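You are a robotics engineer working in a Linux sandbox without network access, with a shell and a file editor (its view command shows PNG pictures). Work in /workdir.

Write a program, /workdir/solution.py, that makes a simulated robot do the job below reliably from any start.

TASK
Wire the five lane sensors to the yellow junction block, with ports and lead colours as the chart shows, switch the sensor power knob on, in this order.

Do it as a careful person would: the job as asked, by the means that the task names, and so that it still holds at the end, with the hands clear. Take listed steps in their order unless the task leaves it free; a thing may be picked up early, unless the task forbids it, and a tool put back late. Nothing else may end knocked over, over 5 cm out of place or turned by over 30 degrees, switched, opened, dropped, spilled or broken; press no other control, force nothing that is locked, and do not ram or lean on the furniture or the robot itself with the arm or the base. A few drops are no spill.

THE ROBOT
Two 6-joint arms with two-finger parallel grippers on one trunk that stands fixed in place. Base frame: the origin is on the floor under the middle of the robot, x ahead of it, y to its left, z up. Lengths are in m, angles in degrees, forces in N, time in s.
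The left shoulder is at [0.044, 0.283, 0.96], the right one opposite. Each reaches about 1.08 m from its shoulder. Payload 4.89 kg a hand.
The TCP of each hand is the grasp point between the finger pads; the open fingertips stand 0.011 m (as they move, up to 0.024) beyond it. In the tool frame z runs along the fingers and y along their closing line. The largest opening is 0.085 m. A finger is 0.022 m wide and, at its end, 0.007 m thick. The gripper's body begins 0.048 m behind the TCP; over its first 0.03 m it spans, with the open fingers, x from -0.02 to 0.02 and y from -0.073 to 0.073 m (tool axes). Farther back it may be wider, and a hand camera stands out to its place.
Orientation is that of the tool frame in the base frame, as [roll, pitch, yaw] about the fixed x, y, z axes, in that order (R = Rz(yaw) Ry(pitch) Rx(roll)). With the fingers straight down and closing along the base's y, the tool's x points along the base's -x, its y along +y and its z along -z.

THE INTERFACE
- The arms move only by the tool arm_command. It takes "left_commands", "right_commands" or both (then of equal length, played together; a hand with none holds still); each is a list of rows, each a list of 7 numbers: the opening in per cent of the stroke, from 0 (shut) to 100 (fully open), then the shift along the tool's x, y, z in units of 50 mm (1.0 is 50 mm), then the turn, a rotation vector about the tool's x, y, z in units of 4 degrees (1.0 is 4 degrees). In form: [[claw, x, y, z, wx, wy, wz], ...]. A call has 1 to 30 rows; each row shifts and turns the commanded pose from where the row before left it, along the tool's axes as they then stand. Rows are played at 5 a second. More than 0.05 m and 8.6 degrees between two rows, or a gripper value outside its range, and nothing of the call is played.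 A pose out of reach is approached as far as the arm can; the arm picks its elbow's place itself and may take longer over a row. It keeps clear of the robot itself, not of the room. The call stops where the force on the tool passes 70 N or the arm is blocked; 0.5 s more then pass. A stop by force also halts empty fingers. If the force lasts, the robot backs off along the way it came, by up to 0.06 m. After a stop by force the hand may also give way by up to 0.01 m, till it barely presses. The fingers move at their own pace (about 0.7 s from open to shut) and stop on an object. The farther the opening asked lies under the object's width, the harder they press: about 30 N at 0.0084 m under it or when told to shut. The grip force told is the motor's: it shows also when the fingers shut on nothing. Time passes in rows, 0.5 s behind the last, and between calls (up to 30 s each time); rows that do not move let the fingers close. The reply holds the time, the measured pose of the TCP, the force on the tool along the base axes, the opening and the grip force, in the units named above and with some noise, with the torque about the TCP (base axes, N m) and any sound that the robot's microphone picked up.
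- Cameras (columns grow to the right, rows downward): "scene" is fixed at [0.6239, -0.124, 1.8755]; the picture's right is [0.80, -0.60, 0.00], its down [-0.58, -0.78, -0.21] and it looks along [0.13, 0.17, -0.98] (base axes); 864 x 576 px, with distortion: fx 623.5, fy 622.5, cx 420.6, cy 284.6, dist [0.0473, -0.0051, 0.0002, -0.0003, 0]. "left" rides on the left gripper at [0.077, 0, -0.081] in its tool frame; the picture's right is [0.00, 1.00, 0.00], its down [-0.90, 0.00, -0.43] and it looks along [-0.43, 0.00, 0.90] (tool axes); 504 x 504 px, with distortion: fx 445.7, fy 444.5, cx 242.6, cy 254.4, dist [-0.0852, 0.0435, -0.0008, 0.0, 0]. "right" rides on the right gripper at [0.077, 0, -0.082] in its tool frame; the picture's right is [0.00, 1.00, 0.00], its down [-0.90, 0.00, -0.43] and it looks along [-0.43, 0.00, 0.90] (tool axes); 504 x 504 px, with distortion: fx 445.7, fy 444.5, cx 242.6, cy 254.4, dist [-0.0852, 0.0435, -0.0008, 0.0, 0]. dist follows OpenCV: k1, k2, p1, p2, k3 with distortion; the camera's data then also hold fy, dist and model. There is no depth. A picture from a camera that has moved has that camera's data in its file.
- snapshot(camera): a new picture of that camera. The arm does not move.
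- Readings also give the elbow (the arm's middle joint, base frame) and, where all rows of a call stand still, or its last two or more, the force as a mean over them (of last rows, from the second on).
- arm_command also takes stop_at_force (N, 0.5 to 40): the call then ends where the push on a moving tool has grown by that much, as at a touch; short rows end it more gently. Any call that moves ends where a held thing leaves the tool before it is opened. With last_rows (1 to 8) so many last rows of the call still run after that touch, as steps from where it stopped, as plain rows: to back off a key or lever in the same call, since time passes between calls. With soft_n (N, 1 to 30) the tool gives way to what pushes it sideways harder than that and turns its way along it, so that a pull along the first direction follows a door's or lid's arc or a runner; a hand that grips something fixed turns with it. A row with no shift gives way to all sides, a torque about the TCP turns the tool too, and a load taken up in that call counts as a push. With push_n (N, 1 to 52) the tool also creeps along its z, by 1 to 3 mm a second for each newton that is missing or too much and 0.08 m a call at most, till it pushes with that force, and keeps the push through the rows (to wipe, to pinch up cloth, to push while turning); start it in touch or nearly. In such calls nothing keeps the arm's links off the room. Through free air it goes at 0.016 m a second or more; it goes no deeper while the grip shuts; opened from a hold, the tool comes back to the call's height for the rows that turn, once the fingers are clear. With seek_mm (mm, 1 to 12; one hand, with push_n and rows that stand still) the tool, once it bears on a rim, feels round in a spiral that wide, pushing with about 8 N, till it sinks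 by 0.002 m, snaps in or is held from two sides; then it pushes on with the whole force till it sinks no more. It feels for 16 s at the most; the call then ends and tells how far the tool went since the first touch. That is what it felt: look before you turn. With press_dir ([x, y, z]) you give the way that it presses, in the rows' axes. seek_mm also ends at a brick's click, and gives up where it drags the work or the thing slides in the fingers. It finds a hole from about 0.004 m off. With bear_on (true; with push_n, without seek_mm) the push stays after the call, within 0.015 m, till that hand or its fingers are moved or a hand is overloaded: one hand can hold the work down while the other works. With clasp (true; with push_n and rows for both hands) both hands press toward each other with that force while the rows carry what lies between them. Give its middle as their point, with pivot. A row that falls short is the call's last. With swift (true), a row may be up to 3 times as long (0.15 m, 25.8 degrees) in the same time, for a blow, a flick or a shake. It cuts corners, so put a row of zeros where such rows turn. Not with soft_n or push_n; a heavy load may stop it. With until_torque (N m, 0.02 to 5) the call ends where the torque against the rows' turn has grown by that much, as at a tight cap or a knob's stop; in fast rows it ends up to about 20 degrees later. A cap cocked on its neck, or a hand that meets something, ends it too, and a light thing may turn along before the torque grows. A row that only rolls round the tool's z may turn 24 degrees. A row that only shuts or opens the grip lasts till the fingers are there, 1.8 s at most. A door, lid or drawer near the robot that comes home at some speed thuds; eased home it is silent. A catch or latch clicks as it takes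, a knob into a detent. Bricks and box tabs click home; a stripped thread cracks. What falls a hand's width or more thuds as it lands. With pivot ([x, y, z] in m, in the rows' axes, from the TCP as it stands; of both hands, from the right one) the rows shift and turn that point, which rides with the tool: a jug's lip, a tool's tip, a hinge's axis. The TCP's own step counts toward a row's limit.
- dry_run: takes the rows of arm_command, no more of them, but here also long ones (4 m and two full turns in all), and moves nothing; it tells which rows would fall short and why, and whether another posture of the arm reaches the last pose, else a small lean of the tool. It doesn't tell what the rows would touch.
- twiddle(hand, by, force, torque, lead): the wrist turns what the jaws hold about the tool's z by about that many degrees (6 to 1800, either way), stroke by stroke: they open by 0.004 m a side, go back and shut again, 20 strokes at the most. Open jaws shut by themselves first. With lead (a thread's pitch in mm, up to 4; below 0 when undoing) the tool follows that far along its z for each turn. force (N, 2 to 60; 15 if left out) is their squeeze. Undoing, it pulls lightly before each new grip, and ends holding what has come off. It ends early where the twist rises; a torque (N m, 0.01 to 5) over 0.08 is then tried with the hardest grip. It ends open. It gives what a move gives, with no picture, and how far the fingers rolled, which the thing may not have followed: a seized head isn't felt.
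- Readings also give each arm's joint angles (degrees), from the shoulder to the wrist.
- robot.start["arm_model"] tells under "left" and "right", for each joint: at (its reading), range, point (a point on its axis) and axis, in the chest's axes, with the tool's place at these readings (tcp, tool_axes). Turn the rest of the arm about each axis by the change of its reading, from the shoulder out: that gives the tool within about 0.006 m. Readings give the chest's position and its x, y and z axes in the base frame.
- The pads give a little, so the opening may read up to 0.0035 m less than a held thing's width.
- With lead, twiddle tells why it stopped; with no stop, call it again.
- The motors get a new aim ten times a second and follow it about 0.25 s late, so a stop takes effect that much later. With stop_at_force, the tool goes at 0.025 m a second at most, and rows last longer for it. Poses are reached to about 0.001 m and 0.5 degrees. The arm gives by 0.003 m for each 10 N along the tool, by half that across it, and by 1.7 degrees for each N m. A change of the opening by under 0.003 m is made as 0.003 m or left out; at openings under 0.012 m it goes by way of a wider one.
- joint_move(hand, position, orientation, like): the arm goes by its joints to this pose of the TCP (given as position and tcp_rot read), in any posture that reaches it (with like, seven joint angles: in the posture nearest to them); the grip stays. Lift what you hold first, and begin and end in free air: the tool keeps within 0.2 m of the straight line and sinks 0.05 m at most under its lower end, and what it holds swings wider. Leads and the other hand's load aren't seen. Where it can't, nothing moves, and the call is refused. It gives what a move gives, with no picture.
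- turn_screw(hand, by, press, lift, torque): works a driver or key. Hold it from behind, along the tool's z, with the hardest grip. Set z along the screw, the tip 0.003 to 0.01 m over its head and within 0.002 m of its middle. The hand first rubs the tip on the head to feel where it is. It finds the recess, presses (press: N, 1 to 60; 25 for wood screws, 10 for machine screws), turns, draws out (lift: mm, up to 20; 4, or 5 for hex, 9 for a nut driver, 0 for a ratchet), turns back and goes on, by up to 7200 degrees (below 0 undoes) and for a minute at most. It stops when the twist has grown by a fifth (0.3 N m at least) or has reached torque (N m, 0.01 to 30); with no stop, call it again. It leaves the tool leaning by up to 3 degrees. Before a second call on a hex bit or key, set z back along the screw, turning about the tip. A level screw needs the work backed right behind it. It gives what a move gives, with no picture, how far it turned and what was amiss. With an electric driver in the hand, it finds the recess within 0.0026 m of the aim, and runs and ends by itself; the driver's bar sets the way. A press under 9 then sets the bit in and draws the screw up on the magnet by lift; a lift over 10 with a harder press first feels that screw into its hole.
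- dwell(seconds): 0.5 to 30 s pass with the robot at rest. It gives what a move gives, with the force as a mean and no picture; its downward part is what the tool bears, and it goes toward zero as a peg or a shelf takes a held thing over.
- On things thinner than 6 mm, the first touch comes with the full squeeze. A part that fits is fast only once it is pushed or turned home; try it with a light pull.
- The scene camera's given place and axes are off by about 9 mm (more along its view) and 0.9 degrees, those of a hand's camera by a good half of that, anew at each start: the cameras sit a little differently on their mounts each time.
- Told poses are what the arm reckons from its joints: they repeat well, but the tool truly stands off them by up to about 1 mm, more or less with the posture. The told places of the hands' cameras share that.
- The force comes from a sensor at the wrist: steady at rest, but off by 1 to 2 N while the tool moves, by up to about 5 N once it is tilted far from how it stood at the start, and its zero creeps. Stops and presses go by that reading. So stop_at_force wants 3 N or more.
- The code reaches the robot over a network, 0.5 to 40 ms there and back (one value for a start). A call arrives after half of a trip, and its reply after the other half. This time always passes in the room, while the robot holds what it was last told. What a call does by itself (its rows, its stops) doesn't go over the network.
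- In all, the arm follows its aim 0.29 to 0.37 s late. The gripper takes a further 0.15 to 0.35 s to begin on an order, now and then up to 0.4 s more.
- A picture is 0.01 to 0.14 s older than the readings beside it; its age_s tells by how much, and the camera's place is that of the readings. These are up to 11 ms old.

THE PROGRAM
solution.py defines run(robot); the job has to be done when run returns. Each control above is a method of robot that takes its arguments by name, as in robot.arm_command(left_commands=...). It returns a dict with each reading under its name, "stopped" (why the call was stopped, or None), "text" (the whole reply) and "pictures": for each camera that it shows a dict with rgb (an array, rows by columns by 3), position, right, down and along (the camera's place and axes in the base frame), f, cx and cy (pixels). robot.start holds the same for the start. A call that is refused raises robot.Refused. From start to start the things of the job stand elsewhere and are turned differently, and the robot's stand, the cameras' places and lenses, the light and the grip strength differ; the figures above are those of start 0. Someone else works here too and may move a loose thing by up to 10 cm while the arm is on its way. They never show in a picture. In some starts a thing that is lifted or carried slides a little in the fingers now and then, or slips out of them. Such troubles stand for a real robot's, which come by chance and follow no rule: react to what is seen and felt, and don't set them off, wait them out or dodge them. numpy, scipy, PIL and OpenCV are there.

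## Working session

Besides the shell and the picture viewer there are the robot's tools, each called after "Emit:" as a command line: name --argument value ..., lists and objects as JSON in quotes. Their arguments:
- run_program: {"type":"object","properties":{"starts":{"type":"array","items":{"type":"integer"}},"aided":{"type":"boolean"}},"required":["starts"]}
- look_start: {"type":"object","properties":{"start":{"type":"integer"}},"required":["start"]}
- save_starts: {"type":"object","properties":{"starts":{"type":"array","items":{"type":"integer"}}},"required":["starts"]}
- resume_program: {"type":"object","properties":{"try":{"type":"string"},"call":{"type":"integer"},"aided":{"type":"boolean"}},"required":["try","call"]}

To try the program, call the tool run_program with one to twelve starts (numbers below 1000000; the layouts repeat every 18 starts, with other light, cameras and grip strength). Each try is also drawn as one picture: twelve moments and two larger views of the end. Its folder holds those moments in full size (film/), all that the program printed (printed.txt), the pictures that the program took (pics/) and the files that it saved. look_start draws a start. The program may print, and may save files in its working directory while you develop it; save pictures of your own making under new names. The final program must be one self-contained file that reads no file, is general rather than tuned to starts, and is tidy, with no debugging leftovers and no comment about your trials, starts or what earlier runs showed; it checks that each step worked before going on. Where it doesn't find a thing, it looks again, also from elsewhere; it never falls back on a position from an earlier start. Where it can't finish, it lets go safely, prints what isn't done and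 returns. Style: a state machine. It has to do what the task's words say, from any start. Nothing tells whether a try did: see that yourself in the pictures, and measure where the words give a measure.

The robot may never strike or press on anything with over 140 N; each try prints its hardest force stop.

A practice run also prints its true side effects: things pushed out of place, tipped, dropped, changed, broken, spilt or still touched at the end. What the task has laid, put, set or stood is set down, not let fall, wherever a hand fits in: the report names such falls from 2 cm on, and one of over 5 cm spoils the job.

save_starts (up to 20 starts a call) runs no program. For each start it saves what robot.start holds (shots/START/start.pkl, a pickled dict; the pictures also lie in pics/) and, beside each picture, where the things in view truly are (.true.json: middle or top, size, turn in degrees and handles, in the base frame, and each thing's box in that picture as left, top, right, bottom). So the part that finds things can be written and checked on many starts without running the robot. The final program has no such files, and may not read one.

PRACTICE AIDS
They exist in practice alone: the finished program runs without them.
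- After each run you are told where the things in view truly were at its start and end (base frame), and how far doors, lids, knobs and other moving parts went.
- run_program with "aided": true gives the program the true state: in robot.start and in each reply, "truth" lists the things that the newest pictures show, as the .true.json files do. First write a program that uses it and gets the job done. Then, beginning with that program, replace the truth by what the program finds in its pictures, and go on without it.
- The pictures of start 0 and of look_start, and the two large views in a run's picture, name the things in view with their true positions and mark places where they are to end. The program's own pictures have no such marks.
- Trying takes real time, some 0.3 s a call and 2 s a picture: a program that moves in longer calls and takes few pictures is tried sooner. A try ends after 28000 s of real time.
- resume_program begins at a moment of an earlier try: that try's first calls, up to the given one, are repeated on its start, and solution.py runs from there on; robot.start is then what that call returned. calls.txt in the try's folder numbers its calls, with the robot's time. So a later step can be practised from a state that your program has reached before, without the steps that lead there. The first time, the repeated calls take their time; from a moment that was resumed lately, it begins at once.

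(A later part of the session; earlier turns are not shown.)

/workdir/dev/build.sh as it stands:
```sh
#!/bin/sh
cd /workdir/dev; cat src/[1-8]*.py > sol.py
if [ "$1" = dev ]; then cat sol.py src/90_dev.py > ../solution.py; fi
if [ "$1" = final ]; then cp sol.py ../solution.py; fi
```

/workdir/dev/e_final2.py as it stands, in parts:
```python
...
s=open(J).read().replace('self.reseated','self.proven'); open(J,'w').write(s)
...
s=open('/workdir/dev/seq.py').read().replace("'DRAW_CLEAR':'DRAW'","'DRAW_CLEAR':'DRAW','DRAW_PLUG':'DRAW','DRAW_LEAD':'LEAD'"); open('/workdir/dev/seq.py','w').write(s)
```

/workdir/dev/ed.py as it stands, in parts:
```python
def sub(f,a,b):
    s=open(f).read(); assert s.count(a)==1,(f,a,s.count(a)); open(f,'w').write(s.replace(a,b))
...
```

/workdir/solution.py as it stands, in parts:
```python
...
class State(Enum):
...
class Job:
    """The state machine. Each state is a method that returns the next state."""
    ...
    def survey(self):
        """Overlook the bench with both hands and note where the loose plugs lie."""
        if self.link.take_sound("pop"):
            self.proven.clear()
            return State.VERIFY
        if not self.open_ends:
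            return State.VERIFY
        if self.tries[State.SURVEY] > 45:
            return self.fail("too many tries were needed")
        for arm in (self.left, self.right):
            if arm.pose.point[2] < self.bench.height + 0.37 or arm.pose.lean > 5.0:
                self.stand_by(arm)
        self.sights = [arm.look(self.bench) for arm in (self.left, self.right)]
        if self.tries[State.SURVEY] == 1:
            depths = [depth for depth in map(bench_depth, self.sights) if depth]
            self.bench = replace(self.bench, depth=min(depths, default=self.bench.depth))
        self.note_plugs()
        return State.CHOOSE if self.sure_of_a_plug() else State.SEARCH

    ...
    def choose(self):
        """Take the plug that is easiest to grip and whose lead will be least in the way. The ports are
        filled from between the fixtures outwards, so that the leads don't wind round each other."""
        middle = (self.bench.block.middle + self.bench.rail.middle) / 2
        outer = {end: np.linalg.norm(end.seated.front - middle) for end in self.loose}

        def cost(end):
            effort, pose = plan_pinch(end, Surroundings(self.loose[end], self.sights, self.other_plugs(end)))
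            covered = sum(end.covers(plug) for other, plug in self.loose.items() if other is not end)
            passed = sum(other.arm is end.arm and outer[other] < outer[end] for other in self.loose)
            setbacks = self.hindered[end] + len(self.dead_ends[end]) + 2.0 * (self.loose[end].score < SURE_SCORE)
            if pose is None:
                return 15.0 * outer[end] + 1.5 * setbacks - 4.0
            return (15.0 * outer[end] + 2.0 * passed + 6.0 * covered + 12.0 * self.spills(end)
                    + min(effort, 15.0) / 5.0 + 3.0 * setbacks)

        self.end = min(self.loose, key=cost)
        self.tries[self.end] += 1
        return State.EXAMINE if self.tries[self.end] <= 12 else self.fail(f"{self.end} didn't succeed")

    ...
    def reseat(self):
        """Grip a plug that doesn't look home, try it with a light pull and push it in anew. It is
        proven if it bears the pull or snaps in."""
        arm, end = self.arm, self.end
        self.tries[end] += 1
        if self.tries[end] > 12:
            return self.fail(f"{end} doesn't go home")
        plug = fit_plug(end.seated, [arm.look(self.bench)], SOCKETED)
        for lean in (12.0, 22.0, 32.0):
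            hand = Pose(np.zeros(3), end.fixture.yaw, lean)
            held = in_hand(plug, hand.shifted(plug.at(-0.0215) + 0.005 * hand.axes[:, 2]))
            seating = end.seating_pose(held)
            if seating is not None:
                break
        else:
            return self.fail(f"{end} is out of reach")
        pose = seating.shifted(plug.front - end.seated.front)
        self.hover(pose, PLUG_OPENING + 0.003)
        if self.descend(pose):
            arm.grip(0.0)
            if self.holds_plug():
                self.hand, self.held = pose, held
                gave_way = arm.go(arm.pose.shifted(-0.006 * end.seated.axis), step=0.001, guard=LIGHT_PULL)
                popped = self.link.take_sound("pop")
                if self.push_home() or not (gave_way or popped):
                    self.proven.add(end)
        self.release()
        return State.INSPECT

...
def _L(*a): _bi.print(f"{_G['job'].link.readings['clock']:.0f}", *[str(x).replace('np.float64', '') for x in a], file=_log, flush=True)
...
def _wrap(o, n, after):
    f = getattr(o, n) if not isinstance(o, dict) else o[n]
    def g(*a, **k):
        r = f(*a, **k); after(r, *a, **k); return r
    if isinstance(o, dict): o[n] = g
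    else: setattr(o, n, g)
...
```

```bash
cd /workdir; cat dev/src/10_base.py dev/src/50_arm.py
```

```text
"""Wire the five lane sensors to the junction block as the chart shows, then switch the power on.

Both hand cameras are calibrated on the port rings and the chart is read. Then, plug by plug, the
bench is surveyed, a plug is chosen, pinched, carried to its port, pressed home and inspected. A
plug that the fingers can't get beside is first drawn clear, lengthwise or by its lead. The knob is
turned last, once all ten plugs are seen to be home.

Lengths are in metres, angles in degrees, forces in newtons.
"""

import itertools
import re
from collections import Counter, defaultdict
from dataclasses import dataclass, replace
from enum import Enum, auto
from functools import cached_property

import cv2
import numpy as np
from scipy.optimize import least_squares, linear_sum_assignment
from scipy.spatial.transform import Rotation

UP = np.array([0.0, 0.0, 1.0])
CUBE = np.array(list(itertools.product((-1.0, 1.0), repeat=3)))
COLOURS = ("red", "yellow", "green", "blue", "grey")
HUES = {"red": 0.0, "yellow": 50.0, "green": 128.0, "blue": 220.0}
SATURATIONS = {"red": 0.48, "yellow": 0.58, "green": 0.3, "blue": 0.42}
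LETTERS = "ABCDEF"
DIGITS = "12345"

# A plug along its axis, from the front face of its nut towards the tip.
TIP_END, NUT_BACK, BODY_BACK, RELIEF_BACK = 0.010, -0.012, -0.0325, -0.045
BODY_MIDDLE = (NUT_BACK + BODY_BACK) / 2
TIP_RADIUS, BODY_RADIUS, CORD_RADIUS = 0.004, 0.0075, 0.0022
RELIEF_RADII = (0.0044, 0.003)
LEAD_LENGTH = 0.66

# How far a plug may be from a guess: along itself, aside, upwards, in yaw and in pitch.
LYING = np.array([0.01, 0.01, 0.0001, 20.0, 0.5])
ANYHOW = np.array([0.01, 0.01, 0.005, 20.0, 8.0])
SOCKETED = np.array([0.01, 0.001, 0.0002, 1.0, 0.5])
FIXED = np.array([0.0002, 0.0002, 0.0002, 0.3, 0.3])
LEAST_SCORE, SURE_SCORE = 0.45, 0.62

# The fixtures. Boxes are (front, back, half length, top), from the middle of the row of ports
# inwards and from the bench upwards.
PORT_HEIGHT = 0.040
RING_RADII = (0.0084, 0.0105)
BLOCK_BOXES = ((0.0, 0.085, 0.147, 0.077), (0.024, 0.056, 0.168, 0.004), (0.030, 0.066, 0.018, 0.102))
RAIL_BOXES = ((0.0, 0.036, 0.146, 0.077), (0.0, 0.052, 0.164, 0.013), (0.036, 0.052, 0.166, 0.096))
KNOB_DEPTH, KNOB_TOP = 0.048, 0.101

# The gripper, with its fingers nearly shut.
STROKE = 0.085
TIP_REACH = 0.0245
PAD_HALF_WIDTH, PAD_CORNER, PAD_THICKNESS = 0.011, 0.008, 0.007
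CAMERA_PLACE = np.array([0.077, 0.0, -0.081 - TIP_REACH])
CAMERA_TILT = 25.5

# Rows of a command, without the opening: their units, a rest, and a rocking about the closing line.
ROW_SHIFT, ROW_TURN = 0.05, 4.0
STILL = [[0.0] * 6]
ROCKING = [[0.0, 0.0, 0.0, 0.0, turn, 0.0] for turn in [0.5] * 4 + [-0.5] * 8 + [0.5] * 4]

# How the hands work.
PLUG_OPENING, SHOULDER_OPENING, LEAD_OPENING = 0.0215, 0.041, 0.016
SHOULDER_HEIGHT = 0.0015
FIRM_DEPTH = 0.002
HARDEST_GRIP = 16.0
HOVER = 0.05
TRAVEL_HEIGHT = 0.135
CARRY_HEIGHT, CARRY_DISTANCE = 0.055, 0.09
DRAW_HEIGHT = 0.019
PUSH, LIGHT_PULL = 21.0, 6.0
HOME = 0.0025

# Where the hand cameras look from, relative to a fixture.
CALIBRATION_VIEWS = ((35, 30, 0.2, 0.0), (0, 40, 0.18, 0.07),  # yaw, lean, distance, aside
                     (-35, 30, 0.2, 0.0), (0, 10, 0.21, -0.07))
CHART_VIEWS = ((0.1, 0), (0.25, 0), (-0.05, 0), (0.2, -25), (0.15, 25), (0.4, 0))  # aside, yaw
SEARCH_VIEWS = ((0.08, 0.1, -10), (0.08, -0.12, -10), (0.2, 0.3, 0),  # in front, outwards, lean
                (0.3, 0.1, 25), (0.3, -0.15, 25), (0.0, 0.3, 0))
PORT_VIEWS = ((0, 0), (14, 0), (0, 18), (0, -18), (12, 25), (12, -25))  # lean, roll
KNOB_VIEWS = ((20, 15), (-20, 15), (0, 30), (50, 25))  # yaw, lean


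# ---------------------------------------------------------------------------------- geometry

def unit(vector):
    return vector / np.maximum(np.linalg.norm(vector, axis=-1, keepdims=True), 1e-12)


def wrap(angle):
    return (angle + 180.0) % 360.0 - 180.0


def heading(yaw, pitch=0.0):
    """The unit vector of a compass direction, raised by pitch."""
    yaw, pitch = np.broadcast_arrays(np.radians(yaw), np.radians(pitch))
    return np.stack([np.cos(yaw) * np.cos(pitch), np.sin(yaw) * np.cos(pitch), np.sin(pitch)], -1)


def bearing(vector):
    return np.degrees(np.arctan2(vector[..., 1], vector[..., 0]))


def grid(*axes):
    return np.stack(np.meshgrid(*axes, indexing="ij"), -1).reshape(-1, len(axes))


def distance_to_segment(points, start, end):
    along = np.clip((points - start) @ (end - start) / np.sum((end - start) ** 2), 0.0, 1.0)
    return np.linalg.norm(points - start - along[..., None] * (end - start), axis=-1)


@dataclass(frozen=True, eq=False)
class Pose:
    """A hand, by the point between its fingertips. It faces along yaw with its camera behind it,
    leans its fingers forwards by lean and is rolled to its right by roll."""

    point: np.ndarray
    yaw: float = 0.0
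    lean: float = 0.0
    roll: float = 0.0

    @cached_property
    def axes(self):
        turn = Rotation.from_euler("ZXY", [self.yaw, self.roll, -self.lean], degrees=True)
        return turn.as_matrix() * [-1.0, 1.0, -1.0]

    @property
    def tcp(self):
        return self.point - TIP_REACH * self.axes[:, 2]

    def shifted(self, offset):
        return replace(self, point=self.point + offset)

    def to_base(self, points):
        return self.point + points @ self.axes.T

    def towards(self, other, share):
        pairs = zip((self.point, self.yaw, self.lean, self.roll), (other.point, other.yaw, other.lean, other.roll))
        return Pose(*(a + (b - a) * share for a, b in pairs))

    @staticmethod
    def looking_at(target, distance, yaw=0.0, lean=0.0, roll=0.0, above_middle=0.0):
        """The pose whose camera has the target that far off, so many degrees above its middle."""
        hand = Pose(np.zeros(3), yaw, lean, roll)
        tilt = np.radians(CAMERA_TILT - above_middle)
        sight = np.array([-np.sin(tilt), 0.0, np.cos(tilt)])
        return hand.shifted(target - hand.to_base(CAMERA_PLACE + distance * sight))


@dataclass(eq=False)
class Plug:
    """A plug, by the middle of its nut's front face and the direction of its tip."""

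    colour: str
    front: np.ndarray
    axis: np.ndarray
    score: float = 0.0

    def at(self, along):
        return self.front + np.multiply.outer(along, self.axis)

    @property
    def middle(self):
        return self.at(BODY_MIDDLE)

    @property
    def yaw(self):
        return float(bearing(self.axis))

    def distance(self, points):
        return distance_to_segment(points, self.at(BODY_BACK + 0.002), self.at(0.0)) - BODY_RADIUS


@dataclass(frozen=True, eq=False)
class Fixture:
    """The block or the sensor rail, by the middle of its row of ports and their inward direction."""

    names: str
    pitch: float
    boxes: tuple
    middle: np.ndarray
    yaw: float

    @property
    def axes(self):
        return np.column_stack([heading(self.yaw), heading(self.yaw + 90.0), UP])

    @property
    def ports(self):
        count = len(self.names)
        return self.middle + np.outer(((count - 1) / 2 - np.arange(count)) * self.pitch, self.axes[:, 1])

    def port(self, name):
        return self.ports[self.names.index(name)]

    def to_base(self, points):
        return self.middle - PORT_HEIGHT * UP + points @ self.axes.T

    def to_local(self, points):
        return (points - self.middle + PORT_HEIGHT * UP) @ self.axes

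    def corners(self, box):
        front, back, half, top = box
        return self.to_base(grid([front, back], [-half, half], [0.0, top]))

    def distance(self, points):
        local = self.to_local(points)
        gaps = []
        for front, back, half, top in self.boxes:
            outside = np.maximum([front, -half, -1.0] - local, local - [back, half, top])
            gaps.append(np.linalg.norm(np.maximum(outside, 0.0), axis=-1) + np.minimum(outside.max(-1), 0.0))
        return np.min(gaps, axis=0)


def finger_sections(gap, side):
    """Cross-sections of one finger and its links, from the fingertips' middle in tool axes."""
    drawn_back = 2.5 * (gap - 0.012) ** 2
    sections = []
    for back in (0.0, 0.006, 0.012, 0.02, 0.03, 0.04, 0.05, 0.06, 0.075, 0.092):
        outer = min(gap / 2 + max(PAD_THICKNESS + 0.0005, 0.006 + 0.52 * back), 0.075)
        half = PAD_CORNER if back == 0.0 else PAD_HALF_WIDTH if back < 0.025 else 0.015
        sections.append(grid([-half, 0.0, half], side * np.array([gap / 2, outer]), [-back - drawn_back]))
    return np.array(sections)


def hand_points(gap):
    camera = CAMERA_PLACE + grid([-0.022, 0.022], [-0.022, 0.022], [0.012])
    return np.vstack([*finger_sections(gap, 1), *finger_sections(gap, -1), camera])


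# ---------------------------------------------------------------------------------- the arms

class Link:
    """The connection to the robot. It keeps the newest readings and the sounds heard."""

    def __init__(self, robot):
        self.robot = robot
        self.readings = dict(robot.start)
        self.heard = []

    def command(self, **arguments):
        reply = self.robot.arm_command(**arguments)
        self.readings.update(reply)
        self.heard += re.findall(r"snap|pop|click", str(reply.get("heard", "")))
        return reply["stopped"]

    def picture(self, camera):
        return self.robot.snapshot(camera=camera)["pictures"][camera]

    def take_sound(self, sound):
        """Whether the sound was heard since this was last asked."""
        was_heard = sound in self.heard
        self.heard = [other for other in self.heard if other != sound]
        return was_heard


class Arm:
    """One arm with its gripper and its camera."""

    def __init__(self, link, side):
        self.link, self.side = link, side
        self.mount = np.zeros(6)
        self.opening = STROKE
        model = link.readings["arm_model"][side]
        points, axes = np.array(model["point"]), np.array(model["axis"])
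        normal = unit(np.cross(UP, np.cross(axes[1], UP)))
        self.base = np.array(link.readings["chest position"]) + points[0] @ np.array(link.readings["chest axes"])
        self.span = np.linalg.norm(np.cross(np.diff(points[[1, 3, 4]], axis=0), normal), axis=1).sum()
        self.offset = (points[6] - points[0]) @ normal
        self.wrist = abs((points[6] - points[5]) @ axes[5])
        self.length = abs((points[5] - model["tcp"]) @ axes[6])

    def reading(self, name):
        return self.link.readings[f"{self.side}_{name}"]

    @property
    def gap(self):
        return self.reading("finger_gap")

    @property
    def pose(self):
        axes = Rotation.from_euler("xyz", self.reading("tcp_rot"), degrees=True).as_matrix()
        yaw, roll, back = Rotation.from_matrix(axes * [-1.0, 1.0, -1.0]).as_euler("ZXY", degrees=True)
        return Pose(self.reading("position") + TIP_REACH * axes[:, 2], yaw, -back, roll)

    def reaches(self, pose, spare=0.015):
        fingers = pose.axes[:, 2]
        joint = pose.tcp - self.length * fingers - self.base
        plane = bearing(joint) - np.degrees(np.arcsin(np.clip(self.offset / np.hypot(*joint[:2]), -1.0, 1.0)))
        normal = heading(plane + 90.0)
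        stretch = np.linalg.norm(joint - self.offset * normal - self.wrist * unit(np.cross(fingers, normal)))
        return 0.25 < stretch < self.span - spare and abs(pose.yaw - plane) < 165.0 and abs(pose.yaw) < 176.0

    def rows(self, poses, step):
        path = [self.pose]
        for pose in poses:
            start = path[-1]
            turn = np.linalg.norm([pose.yaw - start.yaw, pose.lean - start.lean, pose.roll - start.roll])
            count = int(np.ceil(max(np.linalg.norm(pose.tcp - start.tcp) / step, turn / 6.5, 1.0)))
            path += [start.towards(pose, (index + 1) / count) for index in range(count)]
        return [[*(b.tcp - a.tcp) @ a.axes / ROW_SHIFT,
                 *Rotation.from_matrix(a.axes.T @ b.axes).as_rotvec(degrees=True) / ROW_TURN]
                for a, b in itertools.pairwise(path)]

    def play(self, rows, **options):
        """Play the rows at the present opening; tell why they were stopped, if they were."""
        rows = [[100.0 * self.opening / STROKE, *map(float, row)] for row in rows]
        for first in range(0, len(rows), 30):
            stopped = self.link.command(**{f"{self.side}_commands": rows[first:first + 30]}, **options)
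            if stopped:
                return stopped
        return None

    def go(self, *poses, step=0.04, guard=None, tolerance=0.004):
        """Move through the poses, with a guard slowly and only up to that force; tell whether
        the hand got there."""
        options = {"stop_at_force": guard} if guard else {}
        for _ in range(3):
            if self.play(self.rows(poses, step) + STILL * (0 if guard else 2), **options):
                return False
            if np.linalg.norm(self.pose.point - poses[-1].point) < tolerance:
                return True
            poses = poses[-1:]
        return False

    def grip(self, opening):
        self.opening = opening
        self.play(STILL * 4)

    def push(self, direction, force, rows=STILL * 7, **options):
        self.play(rows, push_n=force, press_dir=(direction @ self.pose.axes).tolist(), **options)

    def picture(self):
        return self.link.picture(self.side)

    def look(self, bench):
        return Sight(self.picture(), self.mount, self.pose, self.gap, bench)
```

```bash
cd /workdir; cat dev/src/60_plan.py; cat dev/src/90_dev.py; sed -n 308,322p dev/src/70_job.py
```

```text
# ---------------------------------------------------------------------------------- planning

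@dataclass(frozen=True, eq=False)
class End:
    """One end of a lead: its colour, its port, and the arm that serves that port."""

    colour: str
    fixture: Fixture
    name: str
    arm: Arm

    def __str__(self):
        return f"the {self.colour} lead at {'sensor' if self.name in DIGITS else 'junction port'} {self.name}"

    @property
    def seated(self):
        return Plug(self.colour, self.fixture.port(self.name), self.fixture.axes[:, 0])

    def seating_pose(self, held):
        """The pose that seats a plug held like that (in tool axes), or None if it is out of reach."""
        _, _, lean = grip_of(held)
        for roll in (0.0, 8.0, -8.0, 16.0, -16.0, 22.0, -22.0, 28.0, -28.0):
            hand = Pose(np.zeros(3), self.fixture.yaw, lean, roll)
            pose = hand.shifted(self.seated.front - hand.to_base(held.front))
            if self.arm.reaches(pose.shifted(0.01 * self.seated.axis)):
                return pose
        return None

    def covers(self, plug):
        """Whether the lead, once it is in this port, may come to lie over the plug."""
        depth, aside, _ = self.fixture.to_local(plug.middle) - self.fixture.to_local(self.seated.front)
        inwards = -aside if self.name in DIGITS else aside
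        return -0.04 < inwards < 0.06 - depth and inwards < 0.2

    def room(self, plug, bench):
        """The longest lead that lies on the bench from this port to a plug, by way of the edge."""
        depth, aside, _ = self.fixture.to_local(plug.at(RELIEF_BACK)) - self.fixture.to_local(self.seated.front)
        return bench.depth - 0.075 + np.hypot(aside, bench.depth + depth)


def in_hand(plug, pose):
    return replace(plug, front=(plug.front - pose.point) @ pose.axes, axis=plug.axis @ pose.axes)


def in_base(held, pose):
    return replace(held, front=pose.to_base(held.front), axis=pose.axes @ held.axis)


def grip_of(held):
    """Where along a held plug the pads are, how far they reach past its axis, and how they lean."""
    along = -held.front @ held.axis
    return along, -held.at(along)[2], np.degrees(np.arctan2(held.axis[2], -held.axis[0]))


class Surroundings:
    """What is in the way of the fingers near one plug, as far as some sights tell."""

    def __init__(self, plug, sights, others):
        self.plug, self.sights, self.bench = plug, sights, sights[0].bench
        self.others = [other for other in others if np.linalg.norm(other.middle - plug.middle) < 0.3]
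        self.maps = [self.foreign(sight) for sight in sights]

    def foreign(self, sight):
        """Per pixel: whether it shows another lead, and whether it shows that there is none."""
        leads = sum(shown for colour, shown in sight.colours.items() if colour != self.plug.colour)
        nut = self.plug.at(np.array([NUT_BACK + 0.005, TIP_END - 0.005]))[:, None] + BODY_RADIUS * CUBE
        sight.paint(leads, nut.reshape(-1, 3), 0.0)
        taken = (leads > 0.5) * sight.unhidden
        return np.dstack([taken, sight.bare * (1.0 - taken)]).astype(np.float32)

    def taken(self, points):
        """Which points lie in another lead: some sight shows one there and none shows free air."""
        shown = np.array([sight.sample(both, points) for sight, both in zip(self.sights, self.maps)]) > 0.5
        return shown[..., 0].any(0) & ~shown[..., 1].any(0)

    def crowding(self, pose, gap):
        """How many samples of the space that the fingers go through lie in other leads."""
        across = np.arange(0.0, gap / 2 + PAD_THICKNESS + 0.001, 0.003)
        along = np.linspace(-PAD_HALF_WIDTH, PAD_HALF_WIDTH, 8)
        points = pose.to_base(grid(along, np.append(across, -across[1:]), -np.arange(0.0, 0.045, 0.003)))
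        points = points[self.plug.distance(points) > 0.001]
        height = points[:, 2] - self.bench.height
        flat = self.bench.on_top(points[height < 2 * CORD_RADIUS], CORD_RADIUS)
        under = np.linalg.norm(np.cross(flat - self.plug.front, self.plug.axis), axis=1) < BODY_RADIUS + 0.002
        return np.count_nonzero(self.taken(np.vstack([flat[~under], points[height > 4 * CORD_RADIUS]])))

    def fits(self, pose, gap):
        """Whether the hand keeps clear of the bench, the fixtures and the other plugs."""
        points = pose.to_base(hand_points(gap))
        return (points[:, 2].min() > self.bench.height + 0.0006 and self.bench.distance(points).min() > 0.0015
                and all(other.distance(points).min() > 0.001 for other in self.others))

    def best_pose(self, arm, offers, gap):
        """Of the offers (cost, pose), the cheapest that the hand can take, crowding included."""
        best = (np.inf, None)
        for cost, pose in sorted(offers, key=lambda offer: offer[0]):
            if cost >= best[0]:
                break
            if arm.reaches(pose) and self.fits(pose, gap):
                best = min(best, (cost + self.crowding(pose, gap), pose), key=lambda offer: offer[0])
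        return best


def plan_pinch(end, around):
    """The cost and the pose of the best grip on a plug, from which it can be put into its port."""
    plug, offers = around.plug, []
    pitch = np.degrees(np.arcsin(plug.axis[2]))
    for lean in (0.0, 8.0, 16.0, 24.0, 32.0):
        level = Pose(plug.middle, plug.yaw, lean + pitch)
        if end.seating_pose(in_hand(plug, level)) is None:
            continue
        for roll in (0.0, 8.0, -8.0, 14.0, -14.0, 20.0, -20.0, 26.0, -26.0):
            hand = Pose(np.zeros(3), plug.yaw, lean + pitch, roll)
            for along, depth in itertools.product((-0.0175, -0.0205, -0.025), (0.005, 0.0036, 0.0024, 0.001)):
                cost = (abs(lean - 8.0) / 16.0 + abs(roll) / 12.0 + abs(along + 0.0205) / 0.008
                        + (0.005 - depth) / 0.002 + 3.0 * (depth < FIRM_DEPTH))
                offers.append((cost, hand.shifted(plug.at(along) + depth * hand.axes[:, 2])))
    return around.best_pose(end.arm, offers, PLUG_OPENING)


def plan_shoulder_grip(arm, around):
    """The cost and the pose of the best lengthwise grip, which needs no room beside the plug: one
    fingertip comes down before its nut and one behind its body."""
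    plug, offers = around.plug, []
    pitch = np.degrees(np.arcsin(plug.axis[2]))
    for side, lean, offset in itertools.product((1.0, -1.0), np.arange(0.0, 43.0, 6.0), (0.0, 0.003)):
        hand = Pose(np.zeros(3), wrap(plug.yaw - 90.0 * side), lean, side * pitch)
        pose = hand.shifted(plug.at(BODY_BACK / 2) + hand.axes @ [offset, 0.0, -SHOULDER_HEIGHT])
        offers.append(((lean / 10.0) ** 2 + offset / 0.002 + abs(hand.yaw) / 90.0, pose))
    return around.best_pose(arm, offers, SHOULDER_OPENING)


def plan_lead_grip(arm, around):
    """The cost and the pose of the best grip on a lead, as near to its plug as there is room."""
    offers = []
    for steps, (point, yaw) in enumerate(trace_lead(around.sights[0], around.plug)):
        for facing, lean in itertools.product((yaw, yaw + 180.0), (0.0, 12.0, -12.0, 24.0)):
            height = 0.0008 + PAD_CORNER * np.sin(np.radians(abs(lean)))
            pose = Pose(around.bench.on_top(point, height), wrap(facing), lean)
            offers.append((steps + abs(lean) / 12.0 + abs(pose.yaw) / 90.0, pose))
    return around.best_pose(arm, offers, LEAD_OPENING)


def plan_clearing(end, around, hand, waiting, anchor, dead_ends):
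    """The pose to which a hand that holds a plug should go to lay it in the clear: not where the
    waiting ends' leads will lie, within its lead's length of the anchor, and not the way of a dead end."""
    bench, plug = around.bench, around.plug
    held = in_hand(plug, hand)
    outwards = end.fixture.yaw + (90.0 if end.name in DIGITS else -90.0)
    footprint = grid(np.arange(RELIEF_BACK, TIP_END, 0.004), np.arange(-0.03, 0.031, 0.004))
    best = (np.inf, None)
    for shift, turn in itertools.product(grid(*[np.arange(-0.12, 0.121, 0.02)] * 2, [0.0]), (0.0, 25.0, -25.0)):
        pose = replace(hand, point=hand.point + shift, yaw=hand.yaw + turn)
        laid = in_base(held, pose)
        cost = (25.0 * np.linalg.norm(shift) + 25.0 * max(shift @ plug.axis, 0.0) + abs(turn) / 40.0
                + max(abs(wrap(laid.yaw - outwards)) - 45.0, 0.0) / 20.0 + 3.0 * (np.linalg.norm(shift) < 0.03)
                + 2.0 * sum(other.covers(laid) for other in waiting)
                + 200.0 * max(np.linalg.norm(laid.at(RELIEF_BACK) - anchor) - LEAD_LENGTH + 0.06, 0.0)
                + 8.0 * sum(max(unit(shift) @ way, 0.0) ** 2 for way in dead_ends))
        if cost >= best[0] or not 0.075 < bench.in_front(laid.middle) < bench.depth - 0.05:
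            continue
        zone = bench.on_top(laid.front + footprint @ heading([laid.yaw, laid.yaw + 90.0]), CORD_RADIUS)
        seen = np.any([sight.sample(sight.bare, zone) > 0.5 for sight in around.sights], axis=0)
        cost += np.count_nonzero(around.taken(zone)) / 3.0 + 5.0 * np.mean(~seen)
        if cost < best[0] and end.arm.reaches(pose) and around.fits(pose.shifted(0.003 * UP), SHOULDER_OPENING * 0.6):
            best = (cost, pose)
    return best[1]




# ---- development hooks
import pickle as _pk, builtins as _bi, time as _tm, traceback as _tb
np.set_printoptions(suppress=True, precision=1, linewidth=200)
_log = open('log.txt', 'w'); _G = {'n': 0, 'job': None, 'state': '', 'truth': None}
def _L(*a): _bi.print(f"{_G['job'].link.readings['clock']:.0f}", *[str(x).replace('np.float64', '') for x in a], file=_log, flush=True)
def _ps(p): return 'None' if p is None else f"({(p.point*1000).round(1)} y{p.yaw:.0f} l{p.lean:.0f} r{p.roll:.0f})"
def _pl(p): return 'None' if p is None else f"<{p.colour} {(p.at(-0.0175)*1000).round(1)} y{p.yaw:.0f} p{np.degrees(np.arcsin(np.clip(p.axis[2],-1,1))):.0f} s{p.score:.2f}>"
def _wrap(o, n, after):
    f = getattr(o, n) if not isinstance(o, dict) else o[n]
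    def g(*a, **k):
        r = f(*a, **k); after(r, *a, **k); return r
    if isinstance(o, dict): o[n] = g
    else: setattr(o, n, g)
def _st(n):
    f = getattr(Job, n)
    def g(self):
        _G['job'] = self; _G['state'] = n
        _L('==', n.upper(), f"{self.end.colour} {self.end.name} h{self.hindered[self.end]}" if self.end and n not in ('survey', 'choose', 'verify', 'switch_on', 'park', 'search') else '', f"call {_G.get('calls',0)}")
        return f(self)
    setattr(Job, n, g)
for _s in State:
    if _s is not State.DONE: _st(_s.name.lower())
def _cmd(r, self, **k):
    _G['calls'] = _G.get('calls', 0) + 1
    side = 'left' if 'left_commands' in k else 'right'; arm = getattr(_G['job'], side)
    h = self.readings.pop('heard', None)
    if r or h or 'push_n' in k: _L('    !', side, k.get('push_n', ''), 'seek' if 'seek_mm' in k else 'rock' if 'pivot' in k else '', _ps(arm.pose), 'F', arm.reading('wrist_force'), 'gap', arm.gap, h, (r or '')[:110])
Link_command = Link.command
_wrap(Link, 'command', _cmd)
def _pic(self, camera):
    rep = self.robot.snapshot(camera=camera); pic = rep['pictures'][camera]; _G['n'] += 1; _G['calls'] = _G.get('calls', 0) + 1
    j = _G['job']; arm = getattr(j, camera, None); name = f"p{_G['n']:03d}_{_G['state']}_{camera}"
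    d = {'pic': pic, 'truth': rep.get('truth'), 'seated': [(e.colour, e.name) for e in j.seated]}
    if arm: d.update(mount=arm.mount, pose=(arm.pose.point, arm.pose.yaw, arm.pose.lean, arm.pose.roll), gap=arm.gap)
    if j.bench: d['bench'] = (j.bench.block.middle, j.bench.block.yaw, j.bench.rail.middle, j.bench.rail.yaw, j.bench.depth)
    ok, d['jpg'] = cv2.imencode('.png', pic['rgb']); d['pic'] = {k: v for k, v in pic.items() if k != 'rgb'}
    _pk.dump(d, open(name + '.pkl', 'wb')); _G['truth'] = rep.get('truth'); _G['last'] = name
    _L('    pic', name)
    return pic
Link.picture = _pic
def _tr(p):
    T = [np.array(t['centre']) for t in (_G['truth'] or []) if p is not None and t['name'] == p.colour + ' plug']
    return '' if not T else f"err {min(((p.at(-0.0175)-t)*1000 for t in T), key=np.linalg.norm).round(1)}"
_wrap(Arm, 'go', lambda r, s, *p, **k: None if r else _L('    go failed', s.side, _ps(s.pose), '->', _ps(p[-1]), k))
_wrap(Arm, 'grip', lambda r, s, o: _L('    grip', round(o, 4), 'gap', s.gap, 'f', s.reading('grasp_force'), s.reading('wrist_force')) if o == 0 or abs(o-0.0235)<1e-6 else None)
_wrap(Job, 'measure', lambda r, s, arm, *a: _L('  measured', None if r is None else ((r.middle*1000).round(1), round(r.yaw, 2)), np.degrees(arm.mount[:3]), arm.mount[3:]*1000))
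_wrap(Job, 'note_plugs', lambda r, s: _L('  loose', f"depth {s.bench.depth:.3f}", [f"{e.name}:{e.colour[:3]} {(p.middle[:2]*1000).round().astype(int)} y{p.yaw:.0f} s{p.score:.2f}" for e, p in s.loose.items()], 'MISSING' if len(s.loose) < len(s.open_ends) else '', [e.name for e in s.open_ends if e not in s.loose]))
_wrap(Job, 'look_from_above', lambda r, s, p: _L('  above', _pl(r[0]), _tr(r[0])))
_wrap(Job, 'spills', lambda r, s, e: _L('    spills', e.name) if r else None)
_wrap(Job, 'descend', lambda r, s, p: _L('  descend', r, (s.arm.pose.point-p.point)*1000, s.arm.reading('wrist_force')))
_wrap(Job, 'standing_out', lambda r, s, e, v: _L('  out', e.colour, e.name, None if r is None else round(r*1000, 1)))
def _hl(h): return f"along {-h.front@h.axis*1000:.1f} depth {-h.at(-h.front@h.axis)[2]*1000:.1f} y {h.at(-.02)[1]*1000:.1f} lean {np.degrees(np.arctan2(h.axis[2],-h.axis[0])):.0f}"
_ins = Job.insert
def _insert(self):
    self.arm.picture(); _L('  hold gap', self.arm.gap, _hl(self.held), _tr(in_base(self.held, self.arm.pose)), [t['tilt'] for t in (_G['truth'] or []) if t['name'] == self.end.colour + ' plug' and np.linalg.norm(np.array(t['centre']) - self.arm.pose.point) < 0.05])
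    return _ins(self)
Job.insert = _insert
_wrap(globals(), 'fit_plug', lambda r, *a: _G.__setitem__('fit', r))
_wrap(globals(), 'raise_plug', lambda r, *a: _L('  raised', _pl(r), _tr(r)))
_wrap(globals(), 'plan_pinch', lambda r, e, a: _L('  pinch plan' if _G['state'] != 'choose' else '    option', e.name, round(r[0], 1), _ps(r[1]), '' if r[1] is None else _hl(in_hand(a.plug, r[1])) + f" crowd {a.crowding(r[1], PLUG_OPENING)}") if _G['state'] != 'choose' or r[0] > 3 else None)
_wrap(globals(), 'plan_shoulder_grip', lambda r, arm, a: _L('  shoulder plan', round(r[0], 1), _ps(r[1])))
_wrap(globals(), 'plan_lead_grip', lambda r, arm, a: _L('  lead plan', round(r[0], 1), _ps(r[1])))
_wrap(globals(), 'plan_clearing', lambda r, e, a, h, *x: _L('  clearing', _ps(h), '->', _ps(r)))
_wrap(globals(), 'knob_pointer', lambda r, *a: _L('  pointer', r))
_wrap(globals(), 'read_chart', lambda r, *a: _L('  chart', r))
def _resume(robot):
    import glob
    folder, upto = open('/workdir/dev/resume.txt').read().split()
    s = _pk.load(open('/workdir/shots/0/start.pkl', 'rb')); robot.start = {k: s[k] for k in ('arm_model', 'chest position', 'chest axes')} | robot.dwell(seconds=0.5)
    j = Job(robot); _G['job'] = j
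    for f in sorted(glob.glob(f'/workdir/runs/{folder}/p*.pkl')):
        if int(f.split('/')[-1][1:4]) > int(upto): break
        d = _pk.load(open(f, 'rb'))
        if 'mount' in d: getattr(j, f[:-4].split('_')[-1]).mount = d['mount']
    bm, by, rm, ry, dep = d['bench']
    j.bench = Bench(Fixture(LETTERS, 0.048, BLOCK_BOXES, bm, by), Fixture(DIGITS, 0.065, RAIL_BOXES, rm, ry), dep)
    for c, (a, b) in {'red': '1C', 'yellow': '2E', 'grey': '3A', 'blue': '4F', 'green': '5B'}.items():
        j.ends += [End(c, j.bench.rail, a, j.left), End(c, j.bench.block, b, j.right)]
    j.seated = {e for e in j.ends if (e.colour, e.name) in d['seated']}; j.tries[State.SURVEY] = 1
    j.state = State.SURVEY; j.run()
def run(robot):
    try: Job(robot).run() if robot.start.get('clock') == 0 else _resume(robot)
    except Exception:
        _log.write(_tb.format_exc()); _log.flush(); raise
    _L('END', f"cpu {_tm.process_time():.0f}")
            return State.PINCH
        self.hindered[end] += 1
        return State.DRAW_PLUG if self.hindered[end] > 1 or self.hand is None or len(self.loose) == 1 else State.SURVEY

    def look_from_above(self, plug):
        """The plug as a close look shows it, and that sight; the look follows a plug that has moved."""
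        arm = self.arm
        arm.opening = 0.06
        for _ in range(3):
            sight = self.view_down(arm, plug.middle, plug.yaw)
            found = self.loose_plugs(sight, plug.colour) if sight else []
            if not found:
                break
            expected = plug.middle
            plug = max(found, key=lambda seen: seen.score - 2.0 * np.linalg.norm(seen.middle - expected))
```

```bash
cd /workdir; cat dev/src/40_sight.py; cat dev/ed.py
```

```text
# ---------------------------------------------------------------------------------- leads and plugs

@dataclass(frozen=True, eq=False)
class Bench:
    """The two fixtures and the top that they stand on, whose edge lies depth before the ports."""

    block: Fixture
    rail: Fixture
    depth: float = 0.5

    @property
    def height(self):
        return (self.block.middle[2] + self.rail.middle[2]) / 2 - PORT_HEIGHT

    @property
    def knob(self):
        return self.block.to_base(np.array([KNOB_DEPTH, 0.0, KNOB_TOP]))

    @property
    def outwards(self):
        return -self.block.axes[:, 0]

    def distance(self, points):
        return np.minimum(self.block.distance(points), self.rail.distance(points))

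    def in_front(self, points):
        """How far the points lie before the ports' plane."""
        return -self.block.to_local(points)[..., 0]

    def on_top(self, points, height):
        return points + (self.height + height - points[..., 2:]) * UP

    def outside(self, plug):
        """The loose plug, moved out of a fixture that it seems to reach into."""
        ends = plug.at(np.array([BODY_BACK, 0.0]))
        back, front = ends + np.outer(np.maximum(BODY_RADIUS - self.distance(ends), 0.0), self.outwards)
        return replace(plug, front=front, axis=unit(front - back))


class Sight(View):
    """A hand camera's picture of the bench, with a map of where each lead's colour shows."""

    def __init__(self, picture, mount, hand, gap, bench):
        super().__init__(picture, mount)
        self.bench = bench
        self.bare, off_block = np.ones((2, *self.rgb.shape[:2]), np.float32)
        for fixture in (bench.block, bench.rail):
            for box in fixture.boxes:
                self.paint(self.bare, fixture.corners(box), 0.0)
        self.paint(off_block, bench.block.corners(bench.block.boxes[0]), 0.0)
        off_block = cv2.erode(off_block, disc(2))
        self.hide_fingers(hand, gap)
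        self.bare = cv2.erode(self.bare, disc(1)) * self.unhidden
        columns, rows = self.rgb.shape[1::-1]
        rays = self.rays(grid(np.linspace(0, rows, 32), np.linspace(0, columns, 32))[:, ::-1])
        ground = self.origin + rays * ((bench.height - self.origin[2]) / np.minimum(rays[:, 2:], -0.01))
        self.bare *= cv2.resize(bench.in_front(ground).reshape(32, 32), (columns, rows)) < bench.depth
        balanced = white_balanced(self.rgb, self.bare > 0)
        self.level = balanced.mean(2)
        self.colours = hue_maps(balanced)
        self.colours["grey"] = self.grey_map(balanced)
        self.colours["yellow"] *= off_block
        self.known = dict.fromkeys(COLOURS, self.unhidden) | {"yellow": off_block * self.unhidden, "grey": self.bare}
        self.dark = ramp(self.level, 0.55, 0.3)

    def grey_map(self, balanced):
        """The grey lead is a little bluer than the bench around it."""
        blueness = np.log(blur(balanced, 0.8) + 0.05) @ np.float32([-0.5, -0.5, 1.0])
        strong = cv2.dilate(sum(self.colours.values()), disc(2))
        plain = self.bare * (strong < 0.1) * ramp(self.level, 0.5, 0.7)
        shrink = 0.004 * self.focal[0] / (self.origin[2] - self.bench.height)
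        weight, around = plain, 0.0
        for _ in range(3):
            small = cv2.resize(np.dstack([blueness * weight, weight]), None, fx=1 / shrink, fy=1 / shrink,
                               interpolation=cv2.INTER_AREA)
            total, share = cv2.split(cv2.resize(blur(small, 4.0), blueness.shape[::-1]))
            around = total / (share + 1e-3)
            weight = plain * ramp(blueness - around, 0.025, 0.01)
        others = np.maximum(cv2.dilate(self.colours["blue"], disc(2)), sum(self.colours.values()))
        return ramp(blueness - around, 0.02, 0.055) * ramp(others, 0.2, 0.05) * ramp(self.level, 0.2, 0.35) * self.bare


def silhouettes(plug, origin, rays):
    """How far each ray runs inside the plug's coloured part, its nut and its black tip, as seen
    from the origin, and where along the plug it passes."""
    offset = plug.front - origin
    side = np.cross(plug.axis, rays)
    sine, cosine = np.linalg.norm(side, axis=1) + 1e-6, rays @ plug.axis
    aside = np.abs(side @ offset) / sine
    along = (cosine * (rays @ offset) - plug.axis @ offset) / sine ** 2

    def chord(radius):
        return cosine / sine * np.sqrt(np.maximum(radius ** 2 - aside ** 2, 0.0))

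    def cylinder(radius, back, front):
        return np.minimum(radius - aside, sine * (np.abs(chord(radius)) + np.minimum(along - back, front - along)))

    thick = cylinder(BODY_RADIUS, BODY_BACK, 0.0)
    on_body = (NUT_BACK - along + chord(BODY_RADIUS)) * sine
    taper = np.interp(along, [RELIEF_BACK, BODY_BACK], RELIEF_RADII[::-1])
    relief = cylinder(taper, 2 * RELIEF_BACK, BODY_BACK + 0.004)
    coloured = np.maximum(np.minimum(thick, on_body), relief)
    return coloured, np.minimum(thick, -on_body), cylinder(TIP_RADIUS, 0.0, TIP_END), along


class Evidence:
    """The pixels of one sight around a plug, to compare the plug's model with."""

    def __init__(self, sight, plug, margin):
        outline = plug.at(np.array([RELIEF_BACK, TIP_END]))[:, None] + 0.016 * CUBE
        corners = np.clip(sight.project(outline).reshape(-1, 2), 0, np.array(sight.rgb.shape[1::-1]) - 1).astype(int)
        pixel = max(sight.depth(plug.middle), 0.05) / sight.focal[0]
        stride = max(1, int(0.0007 / pixel))
        pixels = grid(*(np.arange(low, high + 1, stride) for low, high in zip(corners.min(0), corners.max(0))))
        rays = unit(sight.rays(pixels))
        coloured, nut, tip, along = silhouettes(plug, sight.origin, rays)
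        near = (np.max([coloured, nut, tip], axis=0) > -margin) & (along > RELIEF_BACK)
        at = pixels[near, 1], pixels[near, 0]
        covered = sum(sight.colours[colour][at] for colour in HUES if colour != plug.colour)
        self.origin, self.rays, self.softness = sight.origin, rays[near], 0.6 * pixel + 0.04 * margin
        self.colour, self.dark = sight.colours[plug.colour][at], sight.dark[at]
        mirroring = (nut[near] > 0.0) & (coloured[near] < -0.003)
        self.weights = sight.known[plug.colour][at] * (1.0 - covered) * (along[near] < 0.0) * ~mirroring
        self.tip_weights = sight.bare[at] * (1.0 - covered) * (along[near] > 0.0) * (nut[near] < -0.001)
        self.area = (pixel * stride) ** 2

    def expected(self, plug):
        coloured, _, tip, _ = silhouettes(plug, self.origin, self.rays)
        return 0.5 + 0.5 * np.tanh(np.array([coloured, tip]) / (2 * self.softness))

    def misfit(self, plug):
        coloured, tip = self.expected(plug)
        errors = [(coloured - self.colour) * self.weights, 0.7 * (tip - self.dark) * self.tip_weights]
        return np.concatenate(errors) * np.sqrt(self.area) / 0.001

    def tallies(self, plug):
        """In square centimetres: where colour and model agree, where either is, dark tip, whole tip."""
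        coloured, tip = self.expected(plug)
        return 1e4 * self.area * np.array([np.minimum(coloured, self.colour) @ self.weights,
                                           np.maximum(coloured, self.colour) @ self.weights,
                                           (tip * self.dark) @ self.tip_weights, tip @ self.tip_weights])


def fit_plug(guess, sights, spread):
    """The plug that best explains the sights, scored from 0 to 1. spread tells how far it may be
    from the guess: along itself, aside, upwards, in yaw and in pitch."""
    side = unit(np.cross(UP, guess.axis))
    frame = np.array([guess.axis, side, np.cross(guess.axis, side)])

    def placed(values):
        shift, turn = np.split(values * spread, [3])
        axis = heading(*turn) @ frame
        return replace(guess, front=guess.middle + shift @ frame - BODY_MIDDLE * axis, axis=axis)

    values = np.zeros(5)
    for margin in (0.007, 0.004):
        evidence = [Evidence(sight, placed(values), margin) for sight in sights]
        values = least_squares(lambda v: np.concatenate([e.misfit(placed(v)) for e in evidence] + [v]), values,
                               method="lm", ftol=1e-3, max_nfev=120).x
    plug = placed(values)
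    agreed, either, dark, tip = sum(e.tallies(plug) for e in evidence)
    plug.score = agreed / max(either, 2.2) * (0.6 + 0.4 * min(1.0, (dark + 0.15) / (0.6 * tip + 0.15)))
    return plug


def find_plugs(sight, colour):
    """The plugs of a colour that lie on the bench."""
    bench, shown = sight.bench, sight.colours[colour]
    thickness = blur(shown, 0.0035 * sight.focal[0] / (sight.origin[2] - bench.height))
    spots = peaks(thickness, 8, 0.5)[:, ::-1]
    if not len(spots):
        return []
    middles = sight.on_plane(spots, (bench.height + BODY_RADIUS) * UP, UP)
    middles = middles[(bench.distance(middles) > 0.003) & (bench.in_front(middles) > -0.07)]
    axes, tip = heading(np.arange(0.0, 360.0, 10.0)), np.linspace(0.3, 0.8, 5) * TIP_END
    black = sight.dark * sight.bare * (1.0 - sum(sight.colours[other] for other in HUES if other != colour))
    plugs = []
    for middle in middles[:8]:
        if any(plug.distance(middle) < 0.004 for plug in plugs):
            continue
        line = middle + np.array([-0.026, -0.02, -0.014, 0.015, 0.02, 0.025, 0.029])[:, None, None] * axes
        colours, tips = sight.sample(shown, line), sight.sample(black, line[-2:])
        axis = axes[np.argmax(colours[:3].mean(0) - 0.5 * colours[3:].mean(0) + tips.mean(0))]
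        fits = [fit_plug(Plug(colour, middle - BODY_MIDDLE * way, way), [sight], LYING) for way in (axis, -axis)]
        plug = max(fits, key=lambda fit: fit.score + 0.2 * sight.sample(black, fit.at(tip)).mean())
        if plug.score > LEAST_SCORE and plug.distance(middle) < 0.0:
            plugs.append(bench.outside(plug))
    return plugs


def raise_plug(plug, above, sights):
    """The plug found in the sight from above, moved along that line of sight to where the
    other sights show it too, and fitted to all of them."""
    ray = (above.origin - plug.middle) / (above.origin - plug.middle)[2]
    guesses = [replace(plug, front=plug.front + height * ray) for height in np.arange(0.0, 0.05, 0.004)]
    body = np.linspace(BODY_BACK, NUT_BACK, 9)
    shown = sum(sight.sample(blur(sight.colours[plug.colour], 6.0), np.array([g.at(body) for g in guesses])).mean(1)
                for sight in sights)
    raised = fit_plug(guesses[np.argmax(shown - 0.01 * np.arange(len(guesses)))], sights, ANYHOW)
    if raised.middle[2] - above.bench.height > BODY_RADIUS + 0.0018:
        return raised
    lying = Plug(plug.colour, above.bench.on_top(raised.front, BODY_RADIUS), heading(raised.yaw))
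    return above.bench.outside(fit_plug(lying, sights, LYING))


def trace_lead(sight, plug):
    """Points where the lead behind a plug shows, and its directions there; it may pass under others."""
    shown = blur(sight.colours[plug.colour], 1.5)
    likely = 0.6 * shown + 0.4 * blur(sum(sight.colours.values()), 1.5)
    point, yaw = sight.bench.on_top(plug.at(RELIEF_BACK), 2 * CORD_RADIUS), plug.yaw + 180.0
    turns = np.arange(-36.0, 37.0, 3.0)
    trail = []
    for _ in range(24):
        ahead = point + np.multiply.outer(np.linspace(0.003, 0.024, 8), heading(yaw + turns))
        scores = sight.sample(likely, ahead).mean(0) - np.abs(turns) / 400.0
        if scores.max() < 0.15:
            break
        yaw += turns[scores.argmax()]
        point = point + 0.006 * heading(yaw)
        if sight.sample(shown, point) > 0.3:
            trail.append((point, yaw))
    return trail


def bench_depth(sight):
    """How far before the ports the bright top ends, or None if the sight doesn't show that."""
    bench = sight.bench
    depths = np.arange(0.12, 0.6, 0.002)
    across = bench.block.to_local(sight.origin)[1] + np.linspace(-0.12, 0.12, 25)
    points = bench.block.to_base(grid(-depths, across, [0.0])).reshape(len(depths), -1, 3)
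    level = np.median(sight.sample(sight.level, points), axis=1)
    spans = np.lib.stride_tricks.sliding_window_view(level, 24)
    falls = (spans[:, :12].mean(1) - spans[:, 12:].mean(1)) * (spans.min(1) > 0.0)
    return float(depths[falls.argmax() + 11]) if falls.max() > 0.2 else None


def knob_pointer(view, bench):
    """The angle from the ports' inward direction to the white mark on the knob, or None."""
    angles = np.arange(-45.0, 136.0, 1.0)
    along, aside = heading(bench.block.yaw + angles), heading(bench.block.yaw + angles + 90.0)
    white = white_balanced(view.rgb).min(2)
    line = bench.knob + np.multiply.outer(np.linspace(0.009, 0.014, 6), along)
    left, middle, right = (view.sample(white, line + offset * aside).mean(0) for offset in (0.003, 0.0, -0.003))
    ridge = middle - np.maximum(left, right)
    return float(angles[ridge.argmax()]) if ridge.max() > 0.2 else None


def sub(f,a,b):
    s=open(f).read(); assert s.count(a)==1,(f,a,s.count(a)); open(f,'w').write(s.replace(a,b))
def between(f,a,b,new):
    s=open(f).read(); i=s.index(a); j=s.index(b,i); open(f,'w').write(s[:i]+new+s[j:])
B,V,C,S,A,PL,J,D=['/workdir/dev/src/'+n for n in ('10_base.py','20_view.py','30_chart.py','40_sight.py','50_arm.py','60_plan.py','70_job.py','90_dev.py')]
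```

```bash
cd /workdir; cat > dev/t40.py <<'EOF'
from ed import *
sub(B,'HOME = 0.0025\n','HOME = 0.0025\nTRIES_PER_END, SURVEYS = 18, 60\n')
sub(J,'self.tries[State.SURVEY] > 45','self.tries[State.SURVEY] > SURVEYS')
sub(J,'self.tries[self.end] <= 12 else','self.tries[self.end] <= TRIES_PER_END else')
sub(J,'if self.tries[end] > 12:','if self.tries[end] > TRIES_PER_END:')
EOF
PYTHONPATH=dev:$PYTHONPATH python dev/t40.py; sh dev/build.sh dev
cat >> solution.py <<'EOF'
_lap = Job.look_at_port
def _look_at_port(self, end):
    r = _lap(self, end)
    return r if r is None else max(r, 0.004)
Job.look_at_port = _look_at_port
_wrap(Job, 'reseat', lambda r, s: _L('  proven', s.end in s.proven))
EOF
python -c "import ast;ast.parse(open('solution.py').read())"; cat dev/seq.py; cat dev/fseq.py; cat dev/fseq2.py
```

```text
import sys,re,glob
ab={'EXAMINE':'E','PINCH':'p','CARRY':'c','INSERT':'i','INSPECT':'','LAY_DOWN':'LAY','DRAW_CLEAR':'DRAW','DRAW_PLUG':'DRAW','DRAW_LEAD':'LEAD','RESEAT':'RESEAT','VERIFY':' VERIFY','SEARCH':' SEARCH','SWITCH_ON':' K','GIVE_UP':' GIVEUP'}
for d in sorted(glob.glob(f'runs/{sys.argv[1]}_*'),key=lambda s:int(re.findall(r'start(\d+)',s)[0])):
    out='';L=open(d+'/log.txt').read().split('\n')
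    for l in L:
        m=re.match(r'(\d+) == (\w+) (\w+ (\w) h)?',l)
        if m:
            s=m[2]
            if s=='EXAMINE': out+=f' {m[4]}:'
            elif s in ab: out+=ab[s] if len(ab[s])<2 or ab[s][0]==' ' else '.'+ab[s]
        elif re.search(r'! \w+ [\d.]+ seek',l): out+='s'
        elif re.search(r'! \w+ [\d.]+ rock',l): out+='r'
        elif 'pop' in l: out+='!POP'
        elif 'descend False' in l: out+='!d'
        elif 'grip 0.0' in l and ' gap' in l:
            g=float(re.search(r'gap ([\d.-]+)',l)[1])
            if not 0.0135<g<0.016 and 'K' not in out: out+=f'(g{g*1000:.1f})'
        elif 'hold False' in l: out+='!lost'
        elif 'go failed' in l: out+='!g'
        elif 'MISSING' in l: out+=' ?'+''.join(re.findall(r"'(\w)'",l.split('MISSING')[1]))
        elif 'Error' in l: out+=' '+l
    print(d[5:],L[-2][:20],'|',out)
import glob,json,re,sys
for d in sorted(glob.glob(f'runs/{sys.argv[1]}_*')):
    calls=[l.split() for l in open(d+'/calls.txt') if re.match(r'\d+ ',l)]
    js=sorted(glob.glob(d+'/pics/*.json'))
    snaps=[i for i,c in enumerate(calls) if c[3]=='snapshot']
    js=js[-len(snaps):]
    out='';prev=0
    for i,f in zip(snaps,js):
        j=json.load(open(f)); p=j['position']; h=p[2]-0.74
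        n=i-prev-1; prev=i
        k='S' if h>0.45 else 'h' if h<0.19 else 'v'
        out+=(f'{n}' if n>2 else '')+k
    print(d[5:],len(snaps),len(js),out[13:].replace('SS',' | '))
import glob,json,re,sys,cv2,numpy as np
tiles=[]
for d in sorted(glob.glob(f'runs/{sys.argv[1]}_*')):
    calls=[l.split() for l in open(d+'/calls.txt') if re.match(r'\d+ ',l)]
    snaps=[i for i,c in enumerate(calls) if c[3]=='snapshot']
    js=sorted(glob.glob(d+'/pics/*.json'))[-len(snaps):]
    J=[json.load(open(f)) for f in js]
    for k in range(14,len(snaps)-1):
        h,h2=J[k]['position'][2]-0.74,J[k+1]['position'][2]-0.74
        n=snaps[k+1]-snaps[k]-1
        if h<0.19 and h2>0.45:
            T=[float(calls[i][1]) for i in range(snaps[k],snaps[k+1])]
            print(d[5:],js[k].split('/')[-1],'call',calls[snaps[k]][0],'roll',round(np.degrees(np.arcsin(J[k]['right'][2]))),'n',n,np.diff(T).round(1))
```

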